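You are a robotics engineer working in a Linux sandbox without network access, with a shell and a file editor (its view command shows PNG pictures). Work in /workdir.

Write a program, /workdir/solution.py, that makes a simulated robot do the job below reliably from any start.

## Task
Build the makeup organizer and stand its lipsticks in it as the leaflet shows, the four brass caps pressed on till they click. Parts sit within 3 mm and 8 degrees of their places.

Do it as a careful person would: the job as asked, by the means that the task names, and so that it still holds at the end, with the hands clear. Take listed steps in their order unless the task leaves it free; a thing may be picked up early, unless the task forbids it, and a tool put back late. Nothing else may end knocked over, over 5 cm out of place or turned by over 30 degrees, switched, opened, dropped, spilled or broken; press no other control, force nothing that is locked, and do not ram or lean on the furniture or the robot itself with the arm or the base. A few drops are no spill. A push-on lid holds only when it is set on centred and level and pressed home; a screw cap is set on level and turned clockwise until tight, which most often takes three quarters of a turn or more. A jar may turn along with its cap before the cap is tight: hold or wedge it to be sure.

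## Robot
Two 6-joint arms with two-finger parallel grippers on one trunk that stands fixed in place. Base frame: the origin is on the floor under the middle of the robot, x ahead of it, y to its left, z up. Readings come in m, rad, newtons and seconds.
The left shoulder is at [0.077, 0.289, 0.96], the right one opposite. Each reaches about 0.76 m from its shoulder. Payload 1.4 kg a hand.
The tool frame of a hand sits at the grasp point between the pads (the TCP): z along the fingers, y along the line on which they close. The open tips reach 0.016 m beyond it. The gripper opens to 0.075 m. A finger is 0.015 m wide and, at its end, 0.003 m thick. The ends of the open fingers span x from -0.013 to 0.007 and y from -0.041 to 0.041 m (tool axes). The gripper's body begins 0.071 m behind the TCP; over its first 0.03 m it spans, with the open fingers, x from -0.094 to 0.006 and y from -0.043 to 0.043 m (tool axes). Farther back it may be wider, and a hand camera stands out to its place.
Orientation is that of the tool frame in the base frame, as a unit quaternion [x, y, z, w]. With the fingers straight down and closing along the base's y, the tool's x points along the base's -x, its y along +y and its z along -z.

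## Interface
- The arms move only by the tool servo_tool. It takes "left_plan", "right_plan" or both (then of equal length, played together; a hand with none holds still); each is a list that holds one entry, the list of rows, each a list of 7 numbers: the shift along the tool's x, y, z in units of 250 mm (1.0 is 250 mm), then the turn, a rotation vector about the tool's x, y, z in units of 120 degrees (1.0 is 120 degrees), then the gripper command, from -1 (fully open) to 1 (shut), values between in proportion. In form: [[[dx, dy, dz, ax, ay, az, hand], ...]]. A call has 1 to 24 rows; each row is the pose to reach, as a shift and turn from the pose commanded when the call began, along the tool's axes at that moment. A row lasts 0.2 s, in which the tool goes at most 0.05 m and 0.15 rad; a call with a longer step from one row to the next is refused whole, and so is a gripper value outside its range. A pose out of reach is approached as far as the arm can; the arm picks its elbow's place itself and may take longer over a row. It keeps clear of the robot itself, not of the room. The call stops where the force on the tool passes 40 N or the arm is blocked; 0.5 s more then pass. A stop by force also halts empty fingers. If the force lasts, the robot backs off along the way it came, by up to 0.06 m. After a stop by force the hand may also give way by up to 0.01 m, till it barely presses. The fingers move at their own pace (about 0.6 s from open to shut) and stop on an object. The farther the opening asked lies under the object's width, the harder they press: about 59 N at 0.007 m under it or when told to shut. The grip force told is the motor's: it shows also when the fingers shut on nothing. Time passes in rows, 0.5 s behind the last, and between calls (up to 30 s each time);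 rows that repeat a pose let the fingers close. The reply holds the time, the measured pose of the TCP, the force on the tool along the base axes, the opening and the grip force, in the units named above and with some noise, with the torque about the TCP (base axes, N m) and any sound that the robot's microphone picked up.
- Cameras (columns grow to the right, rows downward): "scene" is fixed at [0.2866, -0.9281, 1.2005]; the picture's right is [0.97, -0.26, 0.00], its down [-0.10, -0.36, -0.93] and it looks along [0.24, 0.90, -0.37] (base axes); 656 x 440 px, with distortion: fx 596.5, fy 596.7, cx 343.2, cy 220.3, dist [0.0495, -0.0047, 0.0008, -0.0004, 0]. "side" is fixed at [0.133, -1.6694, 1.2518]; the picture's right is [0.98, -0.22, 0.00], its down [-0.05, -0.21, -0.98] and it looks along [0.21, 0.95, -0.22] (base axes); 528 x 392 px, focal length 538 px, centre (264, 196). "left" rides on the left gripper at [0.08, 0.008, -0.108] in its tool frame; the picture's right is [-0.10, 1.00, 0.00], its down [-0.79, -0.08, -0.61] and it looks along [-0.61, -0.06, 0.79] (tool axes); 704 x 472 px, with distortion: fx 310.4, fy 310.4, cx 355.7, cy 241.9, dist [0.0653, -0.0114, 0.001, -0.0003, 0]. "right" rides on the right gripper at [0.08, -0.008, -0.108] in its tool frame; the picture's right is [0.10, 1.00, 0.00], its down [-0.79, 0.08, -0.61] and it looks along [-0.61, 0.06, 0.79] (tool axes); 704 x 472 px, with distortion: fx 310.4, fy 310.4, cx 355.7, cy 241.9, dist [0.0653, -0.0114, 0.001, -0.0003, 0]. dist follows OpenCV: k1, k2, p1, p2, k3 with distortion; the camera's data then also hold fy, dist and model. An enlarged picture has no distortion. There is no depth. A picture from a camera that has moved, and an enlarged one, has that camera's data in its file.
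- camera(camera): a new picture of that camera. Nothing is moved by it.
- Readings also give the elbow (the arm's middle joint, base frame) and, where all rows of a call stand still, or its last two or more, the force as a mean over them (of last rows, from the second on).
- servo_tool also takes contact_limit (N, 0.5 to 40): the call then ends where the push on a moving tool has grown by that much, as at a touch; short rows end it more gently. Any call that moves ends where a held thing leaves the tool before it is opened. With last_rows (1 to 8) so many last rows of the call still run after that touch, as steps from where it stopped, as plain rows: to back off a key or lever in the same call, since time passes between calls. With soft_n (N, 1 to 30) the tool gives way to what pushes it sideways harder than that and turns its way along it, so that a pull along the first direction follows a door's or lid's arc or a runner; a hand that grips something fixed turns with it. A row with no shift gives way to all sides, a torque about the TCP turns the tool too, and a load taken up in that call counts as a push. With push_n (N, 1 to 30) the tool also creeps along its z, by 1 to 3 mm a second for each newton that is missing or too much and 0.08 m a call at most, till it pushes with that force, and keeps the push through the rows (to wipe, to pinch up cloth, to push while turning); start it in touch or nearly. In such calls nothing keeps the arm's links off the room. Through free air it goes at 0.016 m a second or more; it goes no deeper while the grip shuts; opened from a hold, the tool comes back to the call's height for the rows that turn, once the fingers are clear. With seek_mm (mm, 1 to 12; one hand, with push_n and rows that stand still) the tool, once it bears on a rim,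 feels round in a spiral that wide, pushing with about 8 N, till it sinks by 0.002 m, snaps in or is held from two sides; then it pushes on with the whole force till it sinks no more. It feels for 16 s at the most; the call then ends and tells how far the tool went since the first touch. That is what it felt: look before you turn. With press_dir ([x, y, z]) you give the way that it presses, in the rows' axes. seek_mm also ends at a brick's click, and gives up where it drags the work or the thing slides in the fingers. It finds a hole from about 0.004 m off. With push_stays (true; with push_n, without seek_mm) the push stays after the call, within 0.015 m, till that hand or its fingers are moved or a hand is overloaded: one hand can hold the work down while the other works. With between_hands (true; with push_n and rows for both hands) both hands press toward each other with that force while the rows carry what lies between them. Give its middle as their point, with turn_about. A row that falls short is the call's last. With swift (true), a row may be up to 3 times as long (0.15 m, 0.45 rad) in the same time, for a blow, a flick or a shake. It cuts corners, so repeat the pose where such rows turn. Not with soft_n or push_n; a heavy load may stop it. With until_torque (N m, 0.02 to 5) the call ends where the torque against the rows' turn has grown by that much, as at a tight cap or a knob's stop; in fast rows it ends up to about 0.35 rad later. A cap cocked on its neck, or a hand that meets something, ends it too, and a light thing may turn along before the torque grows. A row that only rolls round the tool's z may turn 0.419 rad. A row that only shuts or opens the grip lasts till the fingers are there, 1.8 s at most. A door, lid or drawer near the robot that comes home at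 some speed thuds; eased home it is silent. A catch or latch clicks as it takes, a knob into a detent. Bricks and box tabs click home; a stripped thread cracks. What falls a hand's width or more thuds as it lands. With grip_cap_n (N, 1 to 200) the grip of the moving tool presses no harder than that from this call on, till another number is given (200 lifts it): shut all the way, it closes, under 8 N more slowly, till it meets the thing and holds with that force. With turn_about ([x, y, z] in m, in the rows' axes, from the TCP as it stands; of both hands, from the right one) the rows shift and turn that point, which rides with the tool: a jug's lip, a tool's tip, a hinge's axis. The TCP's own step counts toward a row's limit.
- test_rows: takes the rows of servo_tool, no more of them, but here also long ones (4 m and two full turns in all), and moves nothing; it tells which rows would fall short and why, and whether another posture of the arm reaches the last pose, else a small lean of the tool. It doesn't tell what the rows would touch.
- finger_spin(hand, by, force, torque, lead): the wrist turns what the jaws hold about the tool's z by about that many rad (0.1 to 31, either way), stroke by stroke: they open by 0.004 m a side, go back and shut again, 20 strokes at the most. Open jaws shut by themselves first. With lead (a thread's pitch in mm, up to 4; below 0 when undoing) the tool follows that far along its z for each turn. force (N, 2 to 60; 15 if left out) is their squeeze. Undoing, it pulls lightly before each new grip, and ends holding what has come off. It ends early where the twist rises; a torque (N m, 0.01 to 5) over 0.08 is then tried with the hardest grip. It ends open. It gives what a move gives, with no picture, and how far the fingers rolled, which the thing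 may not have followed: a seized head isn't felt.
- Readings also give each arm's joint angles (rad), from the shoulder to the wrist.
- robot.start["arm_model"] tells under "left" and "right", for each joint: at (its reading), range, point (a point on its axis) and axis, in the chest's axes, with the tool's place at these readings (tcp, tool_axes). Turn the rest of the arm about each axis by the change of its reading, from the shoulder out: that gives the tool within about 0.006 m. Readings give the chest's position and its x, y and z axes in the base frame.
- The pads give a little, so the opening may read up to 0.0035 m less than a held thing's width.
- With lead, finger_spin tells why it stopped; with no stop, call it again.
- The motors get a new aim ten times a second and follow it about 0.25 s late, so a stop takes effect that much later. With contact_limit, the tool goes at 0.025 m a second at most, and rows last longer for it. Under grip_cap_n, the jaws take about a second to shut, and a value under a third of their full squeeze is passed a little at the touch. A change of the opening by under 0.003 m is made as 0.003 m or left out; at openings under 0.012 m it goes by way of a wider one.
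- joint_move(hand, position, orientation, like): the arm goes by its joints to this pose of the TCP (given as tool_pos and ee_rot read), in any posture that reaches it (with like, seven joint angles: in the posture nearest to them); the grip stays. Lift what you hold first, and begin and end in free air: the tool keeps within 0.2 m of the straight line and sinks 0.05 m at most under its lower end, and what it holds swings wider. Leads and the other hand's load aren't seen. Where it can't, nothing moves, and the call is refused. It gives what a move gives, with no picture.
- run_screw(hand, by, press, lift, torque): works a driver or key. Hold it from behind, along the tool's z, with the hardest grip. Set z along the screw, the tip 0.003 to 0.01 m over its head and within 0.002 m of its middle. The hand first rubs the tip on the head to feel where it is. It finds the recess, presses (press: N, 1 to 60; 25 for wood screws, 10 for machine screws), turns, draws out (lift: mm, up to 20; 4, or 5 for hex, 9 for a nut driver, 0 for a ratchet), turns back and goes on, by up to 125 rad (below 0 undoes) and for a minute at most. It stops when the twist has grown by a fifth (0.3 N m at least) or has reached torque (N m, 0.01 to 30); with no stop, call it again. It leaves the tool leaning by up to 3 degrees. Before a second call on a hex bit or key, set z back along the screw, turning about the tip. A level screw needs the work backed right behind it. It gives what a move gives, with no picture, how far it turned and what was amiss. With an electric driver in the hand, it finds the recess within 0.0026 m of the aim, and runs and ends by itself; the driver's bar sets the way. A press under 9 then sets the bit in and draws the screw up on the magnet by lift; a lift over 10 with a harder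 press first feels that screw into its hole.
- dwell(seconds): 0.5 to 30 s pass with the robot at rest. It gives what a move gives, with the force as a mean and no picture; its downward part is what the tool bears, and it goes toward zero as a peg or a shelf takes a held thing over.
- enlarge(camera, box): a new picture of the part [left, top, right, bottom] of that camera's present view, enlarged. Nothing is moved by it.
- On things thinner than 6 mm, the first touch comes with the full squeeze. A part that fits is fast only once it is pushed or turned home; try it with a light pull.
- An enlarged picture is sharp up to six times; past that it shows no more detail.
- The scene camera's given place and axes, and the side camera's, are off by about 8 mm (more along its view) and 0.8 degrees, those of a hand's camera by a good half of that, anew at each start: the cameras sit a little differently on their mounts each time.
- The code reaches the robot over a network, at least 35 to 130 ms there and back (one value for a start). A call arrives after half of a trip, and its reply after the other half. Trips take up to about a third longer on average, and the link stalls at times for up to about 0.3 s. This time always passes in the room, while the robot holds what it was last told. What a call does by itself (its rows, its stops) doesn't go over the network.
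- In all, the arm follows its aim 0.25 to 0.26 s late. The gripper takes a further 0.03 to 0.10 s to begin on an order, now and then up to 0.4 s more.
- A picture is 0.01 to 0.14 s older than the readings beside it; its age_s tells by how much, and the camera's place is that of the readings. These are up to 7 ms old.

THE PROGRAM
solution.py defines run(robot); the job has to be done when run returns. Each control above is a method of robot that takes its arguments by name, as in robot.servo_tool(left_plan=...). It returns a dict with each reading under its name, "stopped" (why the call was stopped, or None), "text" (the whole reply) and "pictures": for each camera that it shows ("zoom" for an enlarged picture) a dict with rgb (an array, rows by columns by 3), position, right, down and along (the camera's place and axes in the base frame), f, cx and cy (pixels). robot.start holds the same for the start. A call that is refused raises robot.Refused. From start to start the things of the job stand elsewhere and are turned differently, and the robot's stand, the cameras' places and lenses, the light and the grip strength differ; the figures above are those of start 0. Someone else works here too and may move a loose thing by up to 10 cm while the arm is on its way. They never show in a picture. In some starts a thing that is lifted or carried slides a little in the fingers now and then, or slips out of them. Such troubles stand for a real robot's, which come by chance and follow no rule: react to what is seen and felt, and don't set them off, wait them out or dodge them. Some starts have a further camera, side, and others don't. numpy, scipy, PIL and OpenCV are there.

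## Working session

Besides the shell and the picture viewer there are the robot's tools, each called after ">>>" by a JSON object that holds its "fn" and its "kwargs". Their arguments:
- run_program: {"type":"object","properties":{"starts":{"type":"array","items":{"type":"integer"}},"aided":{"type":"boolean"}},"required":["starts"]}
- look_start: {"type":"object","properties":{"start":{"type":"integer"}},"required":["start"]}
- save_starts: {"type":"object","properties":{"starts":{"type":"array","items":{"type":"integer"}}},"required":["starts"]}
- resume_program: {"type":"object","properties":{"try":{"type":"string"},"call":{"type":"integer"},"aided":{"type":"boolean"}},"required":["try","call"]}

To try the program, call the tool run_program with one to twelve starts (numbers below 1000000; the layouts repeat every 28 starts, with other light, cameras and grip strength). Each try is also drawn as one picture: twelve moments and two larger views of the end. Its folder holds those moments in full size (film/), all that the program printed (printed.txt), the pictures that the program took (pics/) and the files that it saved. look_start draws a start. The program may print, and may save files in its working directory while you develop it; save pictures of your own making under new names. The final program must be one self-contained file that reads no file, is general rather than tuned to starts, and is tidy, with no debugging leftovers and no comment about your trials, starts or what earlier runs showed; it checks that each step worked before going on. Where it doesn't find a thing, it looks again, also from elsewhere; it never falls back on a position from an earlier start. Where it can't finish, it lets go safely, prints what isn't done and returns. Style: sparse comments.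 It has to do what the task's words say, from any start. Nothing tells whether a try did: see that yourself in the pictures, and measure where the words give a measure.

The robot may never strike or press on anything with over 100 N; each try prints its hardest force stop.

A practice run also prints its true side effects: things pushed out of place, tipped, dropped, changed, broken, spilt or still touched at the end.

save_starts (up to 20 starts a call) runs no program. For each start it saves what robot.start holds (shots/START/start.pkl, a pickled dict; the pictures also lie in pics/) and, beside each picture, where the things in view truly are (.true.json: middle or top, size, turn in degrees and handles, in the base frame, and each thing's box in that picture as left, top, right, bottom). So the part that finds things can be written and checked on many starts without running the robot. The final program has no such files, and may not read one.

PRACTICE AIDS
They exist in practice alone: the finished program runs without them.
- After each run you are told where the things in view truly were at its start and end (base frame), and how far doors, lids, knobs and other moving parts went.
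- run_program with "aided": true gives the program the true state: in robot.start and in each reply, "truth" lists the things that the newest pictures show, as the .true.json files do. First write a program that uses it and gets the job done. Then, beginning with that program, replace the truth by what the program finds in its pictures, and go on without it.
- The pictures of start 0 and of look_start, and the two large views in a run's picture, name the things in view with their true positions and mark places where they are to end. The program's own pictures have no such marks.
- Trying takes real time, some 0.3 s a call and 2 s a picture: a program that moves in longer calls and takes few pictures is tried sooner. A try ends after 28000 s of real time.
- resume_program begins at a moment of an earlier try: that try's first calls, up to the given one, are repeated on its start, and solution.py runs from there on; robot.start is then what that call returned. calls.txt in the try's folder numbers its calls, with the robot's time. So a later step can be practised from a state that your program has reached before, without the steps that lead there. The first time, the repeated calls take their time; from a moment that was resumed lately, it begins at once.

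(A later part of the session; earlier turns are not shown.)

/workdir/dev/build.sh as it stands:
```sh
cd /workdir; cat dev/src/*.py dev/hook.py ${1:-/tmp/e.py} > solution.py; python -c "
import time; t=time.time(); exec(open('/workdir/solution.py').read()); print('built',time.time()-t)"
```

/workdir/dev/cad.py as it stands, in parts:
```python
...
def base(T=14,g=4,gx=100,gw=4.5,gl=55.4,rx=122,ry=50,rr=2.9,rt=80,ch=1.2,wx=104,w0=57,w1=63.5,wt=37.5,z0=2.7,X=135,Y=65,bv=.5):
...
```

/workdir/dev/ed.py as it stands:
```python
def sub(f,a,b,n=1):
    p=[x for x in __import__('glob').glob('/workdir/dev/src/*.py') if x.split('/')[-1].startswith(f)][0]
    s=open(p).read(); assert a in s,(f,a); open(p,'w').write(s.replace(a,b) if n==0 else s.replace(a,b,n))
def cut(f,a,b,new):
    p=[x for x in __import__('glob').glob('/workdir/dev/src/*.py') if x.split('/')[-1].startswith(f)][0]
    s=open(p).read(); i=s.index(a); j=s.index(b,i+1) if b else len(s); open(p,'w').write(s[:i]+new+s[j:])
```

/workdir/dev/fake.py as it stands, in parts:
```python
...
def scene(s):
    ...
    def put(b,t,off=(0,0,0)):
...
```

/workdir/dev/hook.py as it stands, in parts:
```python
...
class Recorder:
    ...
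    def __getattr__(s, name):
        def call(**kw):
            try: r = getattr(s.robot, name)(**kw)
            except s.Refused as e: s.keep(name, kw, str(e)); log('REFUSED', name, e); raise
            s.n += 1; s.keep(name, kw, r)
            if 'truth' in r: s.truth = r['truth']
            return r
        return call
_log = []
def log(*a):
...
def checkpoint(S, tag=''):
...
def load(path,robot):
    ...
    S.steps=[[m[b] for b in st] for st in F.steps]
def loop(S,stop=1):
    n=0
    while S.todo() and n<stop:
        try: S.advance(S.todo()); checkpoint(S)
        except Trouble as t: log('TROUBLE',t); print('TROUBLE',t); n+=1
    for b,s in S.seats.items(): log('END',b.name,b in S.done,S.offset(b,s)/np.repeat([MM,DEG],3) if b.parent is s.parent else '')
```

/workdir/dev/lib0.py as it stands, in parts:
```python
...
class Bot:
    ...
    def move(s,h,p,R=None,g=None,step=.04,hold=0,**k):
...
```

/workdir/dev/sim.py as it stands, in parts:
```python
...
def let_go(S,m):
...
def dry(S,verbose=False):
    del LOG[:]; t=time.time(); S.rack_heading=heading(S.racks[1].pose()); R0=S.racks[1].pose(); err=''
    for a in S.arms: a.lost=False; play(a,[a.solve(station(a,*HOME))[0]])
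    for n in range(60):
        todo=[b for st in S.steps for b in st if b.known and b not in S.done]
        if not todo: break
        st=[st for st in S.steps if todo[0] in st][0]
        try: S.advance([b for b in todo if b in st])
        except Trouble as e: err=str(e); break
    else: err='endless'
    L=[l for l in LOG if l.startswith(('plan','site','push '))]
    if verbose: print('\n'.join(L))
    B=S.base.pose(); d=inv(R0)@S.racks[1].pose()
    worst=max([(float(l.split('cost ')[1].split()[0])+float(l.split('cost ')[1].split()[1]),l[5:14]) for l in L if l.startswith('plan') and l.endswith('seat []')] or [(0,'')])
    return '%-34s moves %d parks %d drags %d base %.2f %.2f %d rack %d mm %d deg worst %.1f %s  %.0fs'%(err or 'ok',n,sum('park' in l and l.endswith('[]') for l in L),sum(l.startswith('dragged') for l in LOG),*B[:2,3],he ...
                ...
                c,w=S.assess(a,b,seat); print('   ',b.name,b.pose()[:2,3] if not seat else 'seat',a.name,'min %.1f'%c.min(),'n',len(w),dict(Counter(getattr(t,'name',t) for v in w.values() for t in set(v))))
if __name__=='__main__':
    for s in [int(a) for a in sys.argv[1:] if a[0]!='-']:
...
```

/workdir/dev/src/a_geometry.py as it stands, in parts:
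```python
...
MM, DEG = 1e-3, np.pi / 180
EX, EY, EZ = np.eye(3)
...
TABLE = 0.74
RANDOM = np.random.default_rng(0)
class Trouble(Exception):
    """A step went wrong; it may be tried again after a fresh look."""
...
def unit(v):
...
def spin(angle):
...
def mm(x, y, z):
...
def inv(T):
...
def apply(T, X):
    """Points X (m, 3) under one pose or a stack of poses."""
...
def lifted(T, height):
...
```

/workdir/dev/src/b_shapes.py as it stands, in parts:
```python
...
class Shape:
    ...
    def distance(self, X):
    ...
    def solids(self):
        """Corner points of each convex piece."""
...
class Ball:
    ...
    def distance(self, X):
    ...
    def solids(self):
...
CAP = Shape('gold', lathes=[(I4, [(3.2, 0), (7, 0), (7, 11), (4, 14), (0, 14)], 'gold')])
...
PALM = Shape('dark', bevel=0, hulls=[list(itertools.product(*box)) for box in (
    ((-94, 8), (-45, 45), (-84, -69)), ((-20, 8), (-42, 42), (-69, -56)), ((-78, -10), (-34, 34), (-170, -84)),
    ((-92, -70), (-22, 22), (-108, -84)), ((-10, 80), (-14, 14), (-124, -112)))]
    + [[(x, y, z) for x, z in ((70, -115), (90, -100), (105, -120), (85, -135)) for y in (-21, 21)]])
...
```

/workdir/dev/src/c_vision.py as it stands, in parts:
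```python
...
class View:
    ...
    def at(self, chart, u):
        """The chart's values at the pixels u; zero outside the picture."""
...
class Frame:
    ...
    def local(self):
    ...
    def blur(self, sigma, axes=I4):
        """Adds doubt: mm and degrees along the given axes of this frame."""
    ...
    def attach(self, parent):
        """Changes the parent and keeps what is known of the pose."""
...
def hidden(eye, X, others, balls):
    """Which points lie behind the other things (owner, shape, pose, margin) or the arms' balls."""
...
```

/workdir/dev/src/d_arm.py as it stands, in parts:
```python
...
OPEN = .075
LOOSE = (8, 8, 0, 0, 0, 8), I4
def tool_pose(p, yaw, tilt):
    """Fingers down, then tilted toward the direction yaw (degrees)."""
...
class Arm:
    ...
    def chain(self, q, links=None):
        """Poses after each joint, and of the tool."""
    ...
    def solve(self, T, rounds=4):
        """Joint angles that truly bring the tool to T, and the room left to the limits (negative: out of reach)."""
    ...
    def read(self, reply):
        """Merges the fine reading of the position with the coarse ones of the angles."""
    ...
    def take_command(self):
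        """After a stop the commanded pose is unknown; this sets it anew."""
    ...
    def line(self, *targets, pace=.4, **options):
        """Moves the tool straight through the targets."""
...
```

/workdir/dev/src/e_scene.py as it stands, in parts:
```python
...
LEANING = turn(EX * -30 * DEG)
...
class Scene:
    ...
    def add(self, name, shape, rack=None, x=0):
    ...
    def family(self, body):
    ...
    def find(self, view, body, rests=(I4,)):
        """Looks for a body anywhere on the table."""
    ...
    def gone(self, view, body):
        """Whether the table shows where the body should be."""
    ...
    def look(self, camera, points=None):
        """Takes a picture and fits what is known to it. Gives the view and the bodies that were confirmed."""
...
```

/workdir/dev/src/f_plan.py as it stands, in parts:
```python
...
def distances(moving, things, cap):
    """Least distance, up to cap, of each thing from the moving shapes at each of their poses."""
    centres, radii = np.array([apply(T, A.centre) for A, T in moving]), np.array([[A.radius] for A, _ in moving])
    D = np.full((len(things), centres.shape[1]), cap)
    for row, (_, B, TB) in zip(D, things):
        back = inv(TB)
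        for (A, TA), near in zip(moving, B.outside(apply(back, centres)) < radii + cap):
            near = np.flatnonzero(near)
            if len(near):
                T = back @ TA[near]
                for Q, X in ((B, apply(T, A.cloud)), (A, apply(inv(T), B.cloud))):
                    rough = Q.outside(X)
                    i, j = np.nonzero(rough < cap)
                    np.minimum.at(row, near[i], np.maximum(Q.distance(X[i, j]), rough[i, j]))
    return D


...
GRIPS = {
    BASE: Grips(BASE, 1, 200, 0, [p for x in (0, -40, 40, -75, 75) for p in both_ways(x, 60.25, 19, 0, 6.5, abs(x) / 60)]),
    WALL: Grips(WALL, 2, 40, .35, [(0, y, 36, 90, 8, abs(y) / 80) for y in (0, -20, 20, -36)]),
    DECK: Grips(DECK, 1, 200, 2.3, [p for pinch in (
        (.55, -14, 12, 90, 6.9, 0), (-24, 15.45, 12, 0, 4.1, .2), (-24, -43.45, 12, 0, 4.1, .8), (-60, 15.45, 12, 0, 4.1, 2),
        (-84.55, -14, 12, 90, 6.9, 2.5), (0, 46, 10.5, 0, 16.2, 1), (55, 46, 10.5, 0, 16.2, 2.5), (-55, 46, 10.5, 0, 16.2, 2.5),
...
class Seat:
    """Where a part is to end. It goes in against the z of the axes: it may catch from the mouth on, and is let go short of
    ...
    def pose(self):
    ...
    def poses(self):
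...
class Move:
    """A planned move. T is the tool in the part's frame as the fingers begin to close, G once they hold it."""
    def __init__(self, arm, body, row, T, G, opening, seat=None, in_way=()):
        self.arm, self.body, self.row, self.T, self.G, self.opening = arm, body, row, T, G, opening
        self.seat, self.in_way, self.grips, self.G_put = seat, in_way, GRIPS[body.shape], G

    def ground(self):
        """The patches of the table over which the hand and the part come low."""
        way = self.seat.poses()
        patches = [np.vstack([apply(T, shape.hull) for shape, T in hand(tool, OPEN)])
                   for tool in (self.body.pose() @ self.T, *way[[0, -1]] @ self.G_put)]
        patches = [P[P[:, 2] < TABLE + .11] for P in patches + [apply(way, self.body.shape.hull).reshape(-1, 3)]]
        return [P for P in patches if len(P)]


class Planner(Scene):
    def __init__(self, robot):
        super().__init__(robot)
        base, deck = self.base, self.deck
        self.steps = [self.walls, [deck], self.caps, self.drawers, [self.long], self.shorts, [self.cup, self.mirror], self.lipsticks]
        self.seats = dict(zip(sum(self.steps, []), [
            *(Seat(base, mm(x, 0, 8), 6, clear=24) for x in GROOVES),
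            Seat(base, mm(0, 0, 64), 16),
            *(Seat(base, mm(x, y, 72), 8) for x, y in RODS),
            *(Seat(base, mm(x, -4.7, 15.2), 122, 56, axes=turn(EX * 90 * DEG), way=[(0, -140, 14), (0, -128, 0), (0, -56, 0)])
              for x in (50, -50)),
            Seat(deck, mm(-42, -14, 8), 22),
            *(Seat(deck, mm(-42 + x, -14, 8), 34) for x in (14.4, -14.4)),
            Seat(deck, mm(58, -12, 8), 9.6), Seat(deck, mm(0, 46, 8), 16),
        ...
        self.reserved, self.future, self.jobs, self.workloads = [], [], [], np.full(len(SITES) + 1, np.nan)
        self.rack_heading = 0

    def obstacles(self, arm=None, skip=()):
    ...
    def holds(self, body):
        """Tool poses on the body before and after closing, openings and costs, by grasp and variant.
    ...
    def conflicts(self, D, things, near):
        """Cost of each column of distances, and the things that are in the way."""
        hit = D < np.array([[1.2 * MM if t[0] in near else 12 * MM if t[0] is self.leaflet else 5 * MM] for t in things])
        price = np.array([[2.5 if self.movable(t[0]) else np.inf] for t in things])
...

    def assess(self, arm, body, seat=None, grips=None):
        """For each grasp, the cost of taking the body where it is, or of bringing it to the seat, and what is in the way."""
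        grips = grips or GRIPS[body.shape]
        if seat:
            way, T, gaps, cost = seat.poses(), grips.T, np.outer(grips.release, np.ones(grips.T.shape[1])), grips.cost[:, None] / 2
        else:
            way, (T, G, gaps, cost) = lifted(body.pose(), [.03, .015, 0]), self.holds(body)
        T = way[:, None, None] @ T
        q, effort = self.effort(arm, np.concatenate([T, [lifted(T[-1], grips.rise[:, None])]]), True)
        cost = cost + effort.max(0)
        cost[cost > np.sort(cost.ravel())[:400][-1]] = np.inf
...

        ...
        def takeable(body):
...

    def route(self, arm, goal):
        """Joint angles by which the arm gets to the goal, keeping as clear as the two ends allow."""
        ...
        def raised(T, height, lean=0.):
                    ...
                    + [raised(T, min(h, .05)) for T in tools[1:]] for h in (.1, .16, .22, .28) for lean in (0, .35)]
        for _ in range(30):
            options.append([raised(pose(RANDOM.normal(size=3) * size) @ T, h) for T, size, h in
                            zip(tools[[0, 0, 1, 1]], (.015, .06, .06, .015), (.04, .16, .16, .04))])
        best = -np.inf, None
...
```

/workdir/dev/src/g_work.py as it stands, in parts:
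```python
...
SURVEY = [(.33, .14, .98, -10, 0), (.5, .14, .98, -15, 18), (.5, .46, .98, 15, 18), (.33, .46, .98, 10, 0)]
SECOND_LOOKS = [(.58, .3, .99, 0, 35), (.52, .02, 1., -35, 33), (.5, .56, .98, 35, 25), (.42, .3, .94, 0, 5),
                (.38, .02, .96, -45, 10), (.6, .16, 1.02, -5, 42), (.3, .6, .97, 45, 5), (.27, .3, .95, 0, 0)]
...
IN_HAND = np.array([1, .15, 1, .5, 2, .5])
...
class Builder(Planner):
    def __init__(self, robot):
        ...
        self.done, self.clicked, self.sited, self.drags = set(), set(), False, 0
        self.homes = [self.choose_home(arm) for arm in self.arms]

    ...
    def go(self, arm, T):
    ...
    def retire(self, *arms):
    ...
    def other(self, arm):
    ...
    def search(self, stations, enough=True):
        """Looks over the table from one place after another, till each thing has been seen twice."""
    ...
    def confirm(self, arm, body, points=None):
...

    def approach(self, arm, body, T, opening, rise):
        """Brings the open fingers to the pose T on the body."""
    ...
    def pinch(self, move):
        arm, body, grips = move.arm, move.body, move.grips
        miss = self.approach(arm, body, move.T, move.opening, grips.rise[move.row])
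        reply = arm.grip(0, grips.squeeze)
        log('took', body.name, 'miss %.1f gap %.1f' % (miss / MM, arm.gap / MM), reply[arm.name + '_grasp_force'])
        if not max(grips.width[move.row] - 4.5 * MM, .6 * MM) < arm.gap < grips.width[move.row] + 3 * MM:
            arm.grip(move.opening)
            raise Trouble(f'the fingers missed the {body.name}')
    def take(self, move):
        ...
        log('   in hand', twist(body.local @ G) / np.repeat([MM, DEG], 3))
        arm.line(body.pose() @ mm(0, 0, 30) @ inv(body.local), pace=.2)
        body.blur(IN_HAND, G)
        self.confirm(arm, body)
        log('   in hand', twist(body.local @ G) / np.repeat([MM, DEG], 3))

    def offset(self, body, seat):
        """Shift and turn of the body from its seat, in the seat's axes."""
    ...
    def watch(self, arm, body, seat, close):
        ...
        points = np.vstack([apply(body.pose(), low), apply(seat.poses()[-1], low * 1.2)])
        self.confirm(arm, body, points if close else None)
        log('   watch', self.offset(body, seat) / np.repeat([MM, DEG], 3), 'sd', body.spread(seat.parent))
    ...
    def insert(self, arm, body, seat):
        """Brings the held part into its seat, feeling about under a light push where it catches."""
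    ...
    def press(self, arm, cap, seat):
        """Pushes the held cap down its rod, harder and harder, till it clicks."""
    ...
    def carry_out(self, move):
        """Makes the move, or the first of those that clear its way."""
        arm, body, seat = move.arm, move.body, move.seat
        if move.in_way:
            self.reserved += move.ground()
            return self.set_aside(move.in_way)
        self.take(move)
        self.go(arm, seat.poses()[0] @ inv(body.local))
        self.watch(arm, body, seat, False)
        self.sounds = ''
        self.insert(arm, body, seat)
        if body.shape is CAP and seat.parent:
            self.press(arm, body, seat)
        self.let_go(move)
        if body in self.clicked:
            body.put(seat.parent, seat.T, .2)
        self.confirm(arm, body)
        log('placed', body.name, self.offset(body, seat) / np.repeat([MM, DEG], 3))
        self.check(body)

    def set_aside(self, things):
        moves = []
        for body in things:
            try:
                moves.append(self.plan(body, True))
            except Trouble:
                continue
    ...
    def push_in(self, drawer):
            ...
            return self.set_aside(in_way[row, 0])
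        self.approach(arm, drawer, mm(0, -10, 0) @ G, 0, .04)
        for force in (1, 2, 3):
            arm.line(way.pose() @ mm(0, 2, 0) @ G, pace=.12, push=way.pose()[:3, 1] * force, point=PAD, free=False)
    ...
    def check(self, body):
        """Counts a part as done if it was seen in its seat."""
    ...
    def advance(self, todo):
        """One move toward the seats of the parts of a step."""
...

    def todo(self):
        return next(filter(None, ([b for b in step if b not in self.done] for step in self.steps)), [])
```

```bash
cd /workdir; cat > /tmp/p.py <<'E'
from ed import *
# margins and visibility
sub('f','''np.minimum.at(row, near[i], np.maximum(Q.distance(X[i, j]), rough[i, j]))''','''np.minimum.at(row, near[i], np.maximum(Q.distance(X[i, j]), rough[i, j]) - 3 * MM * (A is PALM))''')
sub('f','''        if seat:
            D = np.minimum(D, np.where(apart,''','''        if seat:
            mouth = apply(seat.pose() @ seat.axes, EZ * (seat.mouth + 3 * MM))
            cost[i, j] += 2.5 * self.unseen(mouth, (T[-1, i, j] @ arm.mount)[:, :3, 3] + mouth - way[-1, :3, 3], body)
            D = np.minimum(D, np.where(apart,''')
sub('f','''    def assess(self''','''    def unseen(self, point, eyes, body):
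        """From which of the eyes something other than the body hides the point."""
        return hidden(point, eyes, [(b, b.shape, b.pose(), 0) for b in self.bodies if b.known and b is not body], np.zeros((0, 3)))

    def assess(self''')
sub('f','''            way, (T, G, gaps, cost) = lifted(body.pose(), [.03, .015, 0]), self.holds(body)
''','''            way, (T, G, gaps, cost) = lifted(body.pose(), [.03, .015, 0]), self.holds(body)
            cost = cost + np.array([[1.5 * self.failed.count((arm, body, row))] for row in range(len(T))])
''')
sub('f','''        self.rack_heading = 0
''','''        self.rack_heading, self.failed = 0, []
''')
sub('f','''    def route(self''','''    def viewpoints(self, body):
        """Arms and tool poses that show the body's place from different sides."""
        point, things = apply(body.pose(), body.shape.centre), self.obstacles()
        T = tool_pose(point, *np.reshape(np.meshgrid(np.arange(0, 360, 20), (8, 22, 36, 50, 62)), (2, -1)))
        T = np.concatenate([T @ mm(0, 0, -back) for back in (125, 175)])
        eyes, costs = (T @ self.arms[0].mount)[:, :3, 3], []
        for arm in self.arms:
            q, effort = self.effort(arm, T, True)
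            costs.append(np.where(distances(arm.solids(q, OPEN), things, .03).min(0) > .02, effort, np.inf))
        costs = np.array(costs) + 4 * self.unseen(point + EZ * body.shape.high[2] * .3, eyes, body)
        while np.isfinite(costs.min()):
            a, k = np.unravel_index(costs.argmin(), costs.shape)
            yield self.arms[a], T[k]
            costs[:, unit(eyes - point) @ unit(eyes[k] - point) > np.cos(25 * DEG)] = np.inf

    def route(self''')
sub('f','''        self.seat, self.in_way, self.grips, self.G_put = seat, in_way, GRIPS[body.shape], G
''','''        self.seat, self.in_way, self.grips, self.G_put = seat, in_way, GRIPS[body.shape], G
        self.origin, self.returns = Seat(body.parent, body.local.copy(), 10 * bool(body.parent), clear=24), 0
''')
# work
sub('g','''        self.homes = [''','''        self.move = None
        self.homes = [''')
sub('g','''        arm, body, grips = move.arm, move.body, move.grips
        miss =''','''        arm, body, grips, self.move = move.arm, move.body, move.grips, move
        miss =''')
sub('g','''        if not max(grips.width[move.row] - 4.5 * MM, .6 * MM) < arm.gap < grips.width[move.row] + 3 * MM:
''','''        if not move.holding():
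''')
sub('f','''    def ground(self):''','''    def holding(self):
        width = self.grips.width[self.row]
        return max(width - 4.5 * MM, .6 * MM) < self.arm.gap < width + 3 * MM

    def ground(self):''')
sub('g','''        arm.line(body.pose() @ mm(0, 0, 30) @ inv(body.local), pace=.2)
        body.blur(IN_HAND, G)
        self.confirm(arm, body)
''','''        arm.line((body.pose() @ mm(0, 0, 30) if support else lifted(body.pose(), .03)) @ inv(body.local), pace=.2)
        body.blur(IN_HAND, G)
        self.follow(arm, body)
''')
sub('g','''    def approach(self''','''    def follow(self, arm, body, points=None):
        """Checks that the part is still held, and sees how it lies in the fingers."""
        if not self.move.holding():
            raise Trouble(f'the {body.name} has slipped out')
        if body not in self.look(arm.camera, points)[1] and points is not None:
            self.look(arm.camera)

    def approach(self''')
sub('g','''        self.confirm(arm, body, points if close else None)''','''        self.follow(arm, body, points if close else None)''')
cut('g','''        self.take(move)
        self.go(arm, seat''','''    def set_aside''','''        self.take(move)
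        self.put_down(move)

    def put_down(self, move):
        arm, body, seat = move.arm, move.body, move.seat
        self.go(arm, seat.poses()[0] @ inv(body.local))
        self.watch(arm, body, seat, False)
        self.sounds = ''
        self.insert(arm, body, seat)
        if body.shape is CAP and seat.parent:
            self.press(arm, body, seat)
        self.let_go(move)
        if body in self.clicked:
            body.put(seat.parent, seat.T, .2)
        else:
            self.confirm(arm, body)
        log('placed', body.name, self.offset(body, seat) / np.repeat([MM, DEG], 3))
        self.check(body)

''')
sub('g','''        arm, body, seat = move.arm, move.body, move.seat
        if move.in_way:''','''        if move.in_way:''')
sub('g','''    def todo(self):''','''    def look_for(self, body):
        """Looks at the body's last place from several sides, and then all over the table."""
        for arm, T in itertools.islice(self.viewpoints(body), 3):
            self.retire(self.other(arm))
            arm.opening = OPEN
            self.go(arm, T)
            view, seen = self.look(arm.camera)
            if body in seen or (not body.known or self.gone(view, body)) and body.parent is None and self.find(view, body):
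                return
        if body.known and body.parent and not self.gone(view, body):
            return
        self.lose(body)
        self.search(SURVEY + SECOND_LOOKS)

    def lose(self, body):
        body.attach(None)
        body.play = LOOSE
        self.done.discard(body)
        for b in self.family(body):
            b.known = False

    def recover(self):
        """Frees the hand after a move that went wrong, and finds out where the part is."""
        move, self.reserved = self.move, []
        arm, body = move.arm, move.body
        self.failed.append((arm, body, move.row))
        if arm.lost:
            arm.take_command()
        if arm.held and move.holding():
            way = move.seat.poses()
            if np.linalg.norm(body.pose()[:3, 3] - way[-1, :3, 3]) < np.linalg.norm(way[0, :3, 3] - way[-1, :3, 3]):
                arm.line(*way[[len(way) - 3, 0]] @ inv(body.local), pace=.15, free=False)
            move.seat, move.returns = move.origin, move.returns + 1
            self.put_down(move) if move.returns < 3 else self.let_go(move)
        elif arm.held:
            arm.held, arm.weight = None, 0.
            self.lose(body)
            self.look_for(body)
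        else:
            self.look_for(body)
        if body in self.seats:
            self.check(body)

    def todo(self):''')
sub('g','''        return next(filter(None, ([b for b in step if b not in self.done] for step in self.steps)), [])
''','''        return next(filter(None, ([b for b in step if b not in self.done] for step in self.steps)), [])

    def next_move(self):
        if self.move:
            self.recover()
        elif any(not b.known for b in self.todo() + [self.base]):
            self.search(SURVEY + SECOND_LOOKS)
            if any(not b.known for b in self.todo() + [self.base]):
                raise Trouble('a part is not to be found')
        else:
            self.advance(self.todo())
        self.move = None
''')
E
PYTHONPATH=dev python /tmp/p.py
python - <<'E'
s=open('/workdir/dev/hook.py').read()
i=s.index('def loop(')
s=s[:i]+'''def loop(S,limit=5,minutes=200):
    n=idle=0; t0=_time.time(); skipped=[]
    while (S.todo() or S.move) and _time.time()-t0<minutes*60 and not _os.path.exists('/workdir/STOP'):
        before=len(S.done)
        try: S.next_move(); checkpoint(S)
        except Trouble as t: log('TROUBLE',t); print('TROUBLE',t); n+=1
        idle+=1
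        if len(S.done)>before: n=idle=0
        if (n>=limit or idle>22) and not any(a.held for a in S.arms) or n>limit+3:
            todo=S.todo(); log('SKIP',[b.name for b in todo]); print('SKIP',[b.name for b in todo]); n=idle=0; S.move=None; S.reserved=[]
            if not todo or todo[0] in S.walls+[S.deck] or any(a.held for a in S.arms): break
            skipped+=todo; S.done|=set(todo)
    try: S.retire(*S.arms)
    except Trouble as t: log('TROUBLE',t)
    for b,s in S.seats.items(): log('END',b.name,b in S.done and b not in skipped,S.offset(b,s)/np.repeat([MM,DEG],3) if b.parent is s.parent else '')
    print('not done:',[b.name for b in S.seats if b not in S.done or b in skipped])
'''
s=s.replace("            if 'truth' in r: s.truth = r['truth']\n","            if 'truth' in r: s.truth = r['truth']\n            if r.get('stopped') or r.get('heard') not in (None,'','snap'): log('EVENT',s.n,r.get('time_s'),r.get('stopped'),'|',r.get('heard'))\n")
open('/workdir/dev/hook.py','w').write(s)
E
sed -i 's/station(a,\*HOME)/station(a,*HOMES[0])/' dev/sim.py dev/fake.py
cat > /tmp/e.py <<'E'
def run(robot):
    robot=Recorder(robot); S,F=load('019_start0/ck552.pkl',robot)
    loop(S,3)
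E
sh dev/build.sh; ls runs/019_start0/*.pkl; sed -n '551p' runs/019_start0/calls.txt; OMP_NUM_THREADS=1 python dev/sim.py 0 -v
```

```text
built 1.2403724193572998
runs/019_start0/ck552.pkl
runs/019_start0/tape.pkl
551 901.1 s cameraTraceback (most recent call last):
  File "/workdir/dev/sim.py", line 43, in <module>
    r=dry(S,'-v' in sys.argv); print(s,r,flush=True)
  File "/workdir/dev/sim.py", line 24, in dry
    try: S.advance([b for b in todo if b in st])
         ~~~~~~~~~^^^^^^^^^^^^^^^^^^^^^^^^^^^^^^
  File "/workdir/dev/src/g_work.py", line 334, in advance
    if not self.sited and self.deck.parent is None and self.make_site():
                                                       ~~~~~~~~~~~~~~^^
  File "/workdir/dev/src/g_work.py", line 294, in make_site
    in_way = self.shut_in(path[-1]) + list(move.in_way if move else ())
             ~~~~~~~~~~~~^^^^^^^^^^
  File "/workdir/dev/src/f_plan.py", line 369, in shut_in
    found += [body] * (not later and takeable(body))
             ~~~~~~~^~~~~~~~~~~~~~~~~~~~~~~~~~~~~~~~
TypeError: can't multiply sequence by non-int of type 'numpy.bool'
```

```bash
cd /workdir; cat > /tmp/p.py <<'E'
from ed import *
sub('f','''            found += [body] * (not later and takeable(body))''','''            if not later and takeable(body):
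                found.append(body)''')
E
PYTHONPATH=dev python /tmp/p.py; sh dev/build.sh; OMP_NUM_THREADS=1 python dev/sim.py 0 -v
```

```text
built 1.121504783630371
site: stay 77.2 best 77.2 ideal 25.3
plan wall right row 7 tilt 35 skew 0 0 cost 0.4 0.6 1.0 seat []
site: stay 77.2 best 26.9 ideal 25.3 right wall [ 0.44 -0.02] -80 ['red lipstick', 'purple lipstick', 'orange lipstick', 'cap', 'orange lipstick']
plan red lipstick left row 5 tilt 20 skew 0 0 cost 0.2 0.2 7.1 park [0.4  0.35] 0 []
site: stay 76.0 best 25.7 ideal 24.1 right wall [ 0.44 -0.02] -80 ['purple lipstick', 'orange lipstick', 'cap', 'orange lipstick']
plan purple lipstick left row 5 tilt 20 skew 0 0 cost 0.2 0.2 7.1 park [0.38 0.6 ] 0 []
site: stay 76.0 best 24.5 ideal 22.9 right wall [ 0.44 -0.02] -80 ['orange lipstick', 'cap', 'orange lipstick']
plan orange lipstick right row 5 tilt 20 skew 0 0 cost 0.2 0.2 6.9 park [ 0.4 -0.5] 0 []
site: stay 74.8 best 22.1 ideal 21.7 right wall [ 0.44 -0.02] -80 ['cap']
plan cap right row 5 tilt 20 skew 0 0 cost 0.4 0.5 5.0 park [ 0.35 -0.55] 0 []
site: stay 73.6 best 20.9 ideal 20.5 right wall [ 0.44 -0.02] -80 []
site: stay 17.8 best 17.8 ideal 17.8
plan wall right row 5 tilt 20 skew 0 0 cost 0.2 0.2 0.4 seat []
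plan wall right row 6 tilt 28 skew 0 0 cost 0.3 0.4 0.7 seat []
plan deck left row 5 tilt 35 skew 0 0 cost 0.4 0.3 0.7 seat []
plan cap right row 5 tilt 20 skew 0 0 cost 0.5 0.6 1.0 seat []
plan drawer left row 19 tilt 10 skew 0 0 cost 0.3 0.3 0.6 seat []
push right tilt 48 cost 1.1 []
0 no free route for the right arm    moves 11 parks 4 drags 1 base 0.44 -0.02 -79 rack 0 mm 0 deg worst 1.1 cap right  60s
site: stay 73.6 best 20.9 ideal 20.5 right wall [ 0.44 -0.02] -80 []
site: stay 17.8 best 17.8 ideal 17.8
    drawer [0.46 0.24] left min 0.3 n 73 {'table': 11, 'deck': 13, 'base': 10, 'red lipstick': 7}
    drawer seat left min 0.3 n 58 {None: 17, 'drawer': 29, 'deck': 35, 'table': 3, 'wall': 26, 'base': 4}
    drawer [0.46 0.24] right min 1.3 n 16 {None: 1, 'table': 8, 'deck': 9, 'base': 9}
    drawer seat right min 0.4 n 57 {'deck': 35, None: 8, 'drawer': 15, 'wall': 14, 'cap': 3, 'wall rack': 1, 'base': 1}
    drawer [0.37 0.02] left min 0.3 n 66 {'deck': 43, 'table': 3, 'wall': 25, 'drawer': 3, 'base': 1}
    drawer seat left min 0.3 n 63 {'deck': 41, None: 24, 'wall': 25, 'table': 2, 'base': 2, 'drawer': 3}
    drawer [0.37 0.02] right min 0.3 n 59 {'deck': 39, 'wall': 26, 'table': 3, 'base': 1}
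    drawer seat right min 0.3 n 56 {'deck': 36, None: 19, 'wall': 24, 'table': 2, 'base': 4}
```

```bash
cd /workdir; cat > /tmp/d.py <<'E'
import sys; sys.argv=['x']
src=open('/workdir/dev/sim.py').read().split("if __name__")[0]; exec(src)
S=scene(0); S.leaflet.put(None,pose([.8,0,.745])@spin(-np.pi/2)@LEANING,0); S.leaflet.known=True
S.base.put(None,pose([.44,-.02,TABLE])@spin(-79*DEG),0); S.sited=True
for b in S.walls+[S.deck]+S.caps: b.put(S.base,S.seats[b].T,0); S.done.add(b); b.known=True
for b in S.lipsticks: b.known=False
_r=Planner.route
def route(S,arm,goal):
    try: return _r(S,arm,goal)
    except Trouble:
        things=S.obstacles(arm); ends=np.array([arm.q,goal]); print(ends/DEG, arm.chain(ends)[6][:,:3,3],arm.chain(ends)[6][:,:3,2],arm.gap,arm.opening)
        for h in (0,.02,.05,.1):
            q,room=arm.solve(lifted(arm.chain(goal)[6],h)); D=distances(arm.solids(q[None],.075),things,.025)[:,0]
            print(h,q/DEG,room,[(getattr(t[0],'name',t[0]),round(d*1e3)) for t,d in zip(things,D) if d<.025])
        raise
Planner.route=route
print(dry(S,True))
E
OMP_NUM_THREADS=1 python /tmp/d.py
```

```text
[[-80.     2.75  94.06  71.18  90.    -0.  ]
 [ 68.21  29.93 109.7   37.27 137.92  85.83]] [[ 0.11 -0.59  1.01]
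 [ 0.28  0.    0.82]] [[ 0.04 -0.2  -0.98]
 [ 0.7  -0.24 -0.67]] 0.075 0
0 [ 68.21  29.93 109.7   37.27 137.92  85.83] 0.3997653567793014 [('drawer', 14), (None, 6)]
0.02 [ 68.21  27.5  108.13  41.27 137.92  85.83] 0.39976535677930053 [(None, -3)]
0.05 [ 68.21  24.36 105.13  47.41 137.92  85.83] 0.3997653567793014 [(None, -3)]
0.1 [ 68.21  20.56  98.41  57.92 137.92  85.83] 0.3997653567793014 [(None, 1)]
plan drawer left row 85 tilt 10 skew 0 0 cost 0.3 0.3 0.6 seat []
push right tilt 48 cost 1.0 []
no free route for the right arm    moves 1 parks 0 drags 0 base 0.44 -0.02 -78 rack 0 mm 0 deg worst 0.6 drawer le  4s
```

```bash
cd /workdir; cat > /tmp/p.py <<'E'
from ed import *
sub('f','''12 * MM if t[0] is self.leaflet else''','''12 * MM if t[0] in (self.leaflet, None) else''')
sub('f','''            options.append([raised(pose(RANDOM.normal(size=3) * size) @ T, h) for T, size, h in
                            zip(tools[[0, 0, 1, 1]], (.015, .06, .06, .015), (.04, .16, .16, .04))])''','''            options.append([raised(pose(RANDOM.normal(size=3) * size) @ T, h, RANDOM.normal() * size * 6) for T, size, h in
                            zip(tools[[0, 0, 1, 1]], (.015, .06, .06, .015), (.04, .16, .16, .04))])''')
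sub('f','''        for _ in range(30):
            options''','''        for _ in range(50):
            options''')
sub('f','''            cost = cost + np.array([[1.5 * self.failed.count((arm, body, row))] for row in range(len(T))])
''','''        cost = cost + np.array([[self.failed.count((arm, body, row))] for row in range(len(T))])
''')
sub('g','''        self.approach(arm, drawer, mm(0, -10, 0) @ G, 0, .04)
''','''        self.move = Move(arm, drawer, row, G, G, 0)
        self.approach(arm, drawer, mm(0, -10, 0) @ G, 0, .04)
''')
E
PYTHONPATH=dev python /tmp/p.py; sh dev/build.sh; OMP_NUM_THREADS=1 python /tmp/d.py; (OMP_NUM_THREADS=1 nohup python dev/sim.py $(seq 1 27) > /tmp/sim.txt 2>&1 &)
```

```text
built 1.1951777935028076
plan drawer left row 85 tilt 10 skew 0 0 cost 0.3 0.3 0.6 seat []
push left tilt 15 cost 3.3 []
plan drawer left row 8 tilt 0 skew 0 0 cost 0.3 2.4 2.7 seat []
push left tilt 54 cost 1.0 []
plan long divider right row 26 tilt 59 skew -24 6 cost 4.6 1.4 6.1 seat ['cup']
plan cup right row 7 tilt 35 skew 0 0 cost 0.4 0.3 3.3 park [ 0.48 -0.5 ] 0 []
plan long divider right row 26 tilt 59 skew -24 6 cost 2.1 1.4 3.6 seat []
plan short divider right row 20 tilt 20 skew 0 0 cost 0.2 0.6 0.7 seat []
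plan short divider right row 21 tilt 28 skew 0 0 cost 0.3 0.5 0.8 seat []
plan cup right row 5 tilt 20 skew 0 0 cost 0.2 0.2 0.4 seat []
plan mirror right row 26 tilt 64 skew 0 6 cost 1.9 1.3 3.3 seat []
ok                                 moves 10 parks 1 drags 0 base 0.44 -0.02 -78 rack 14 mm -23 deg worst 3.5 long divi  19s
```

>>> {"fn": "resume_program", "kwargs": {"try": "019_start0", "call": 551, "aided": true}}

```text
start 0: the program ran to its end; ended at 2352 s after 763 calls; force stops 1, the hardest at 40 N; side effects: none; picture: runs/020_start0/film.png
truly, at the start (base frame, m): organizer base middle [0.602, -0.023, 0.78], turned -78.0 degrees; bamboo wall panel middle [0.464, -0.219, 0.773], turned -83.0 degrees; bamboo wall panel middle [0.469, -0.264, 0.773], turned -83.0 degrees; bamboo wall panel middle [0.475, -0.309, 0.773], turned -83.0 degrees; organizer deck middle [0.642, 0.331, 0.755], turned -94.0 degrees; small pink drawer middle [0.47, 0.469, 0.763], turned -10.0 degrees; small pink drawer middle [0.457, 0.236, 0.763], turned 124.0 degrees; long divider middle [0.641, -0.252, 0.762], turned -3.0 degrees; short divider middle [0.48, -0.348, 0.762], turned -83.0 degrees; short divider middle [0.485, -0.388, 0.762], turned -83.0 degrees; framed mirror panel middle [0.681, -0.254, 0.8], turned -93.0 degrees; green brush cup middle [0.612, -0.446, 0.777], turned 54.0 degrees; red lipstick tube middle [0.451, 0.023, 0.778], turned -92.0 degrees; purple lipstick tube middle [0.43, 0.079, 0.778], turned 45.0 degrees; orange lipstick tube middle [0.459, -0.099, 0.778], turned -102.0 degrees; brass rod cap middle [0.411, -0.007, 0.747], turned -62.0 degrees
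truly, at the end (base frame, m): organizer base middle [0.484, -0.029, 0.78], turned -94.0 degrees; bamboo wall panel middle [0.477, -0.129, 0.776], turned -94.0 degrees; organizer deck middle [0.483, -0.029, 0.819], turned -94.0 degrees; small pink drawer middle [0.482, 0.022, 0.777], turned -94.0 degrees; small pink drawer middle [0.475, -0.078, 0.777], turned -94.0 degrees; long divider middle [0.472, 0.014, 0.829], turned -4.0 degrees; short divider middle [0.474, 0.029, 0.829], turned -96.0 degrees; short divider middle [0.471, -0.001, 0.829], turned -94.0 degrees; framed mirror panel middle [0.695, -0.271, 0.8], turned -118.0 degrees; green brush cup middle [0.466, -0.087, 0.849], turned 139.0 degrees; red lipstick tube middle [0.46, 0.043, 0.85], turned 23.0 degrees; purple lipstick tube middle [0.46, 0.015, 0.85], turned 17.0 degrees; orange lipstick tube middle [0.457, -0.014, 0.85], turned -103.0 degrees; brass rod cap middle [0.425, -0.147, 0.819], turned -23.0 degrees; brass rod cap middle [0.443, 0.096, 0.819], turned -88.0 degrees; brass rod cap middle [0.524, -0.154, 0.819], turned 180.0 degrees
TROUBLE the drawer is not where it was
TROUBLE the left arm was stopped: stopped in row 7 (left hand): the force on the tool passed its limit at 40 N (the readings are from after the stop); the commanded pose is now the measured one
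TROUBLE the drawer is not where it was
TROUBLE the drawer has been moved
SKIP ['drawer']
TROUBLE out of the right arm's reach
TROUBLE the cup is not where it was
TROUBLE the mirror is not where it was
TROUBLE the mirror is not where it was
TROUBLE the mirror is not where it was
SKIP ['mirror']
TROUBLE the red lipstick is not where it was
not done: ['drawer', 'mirror']
```

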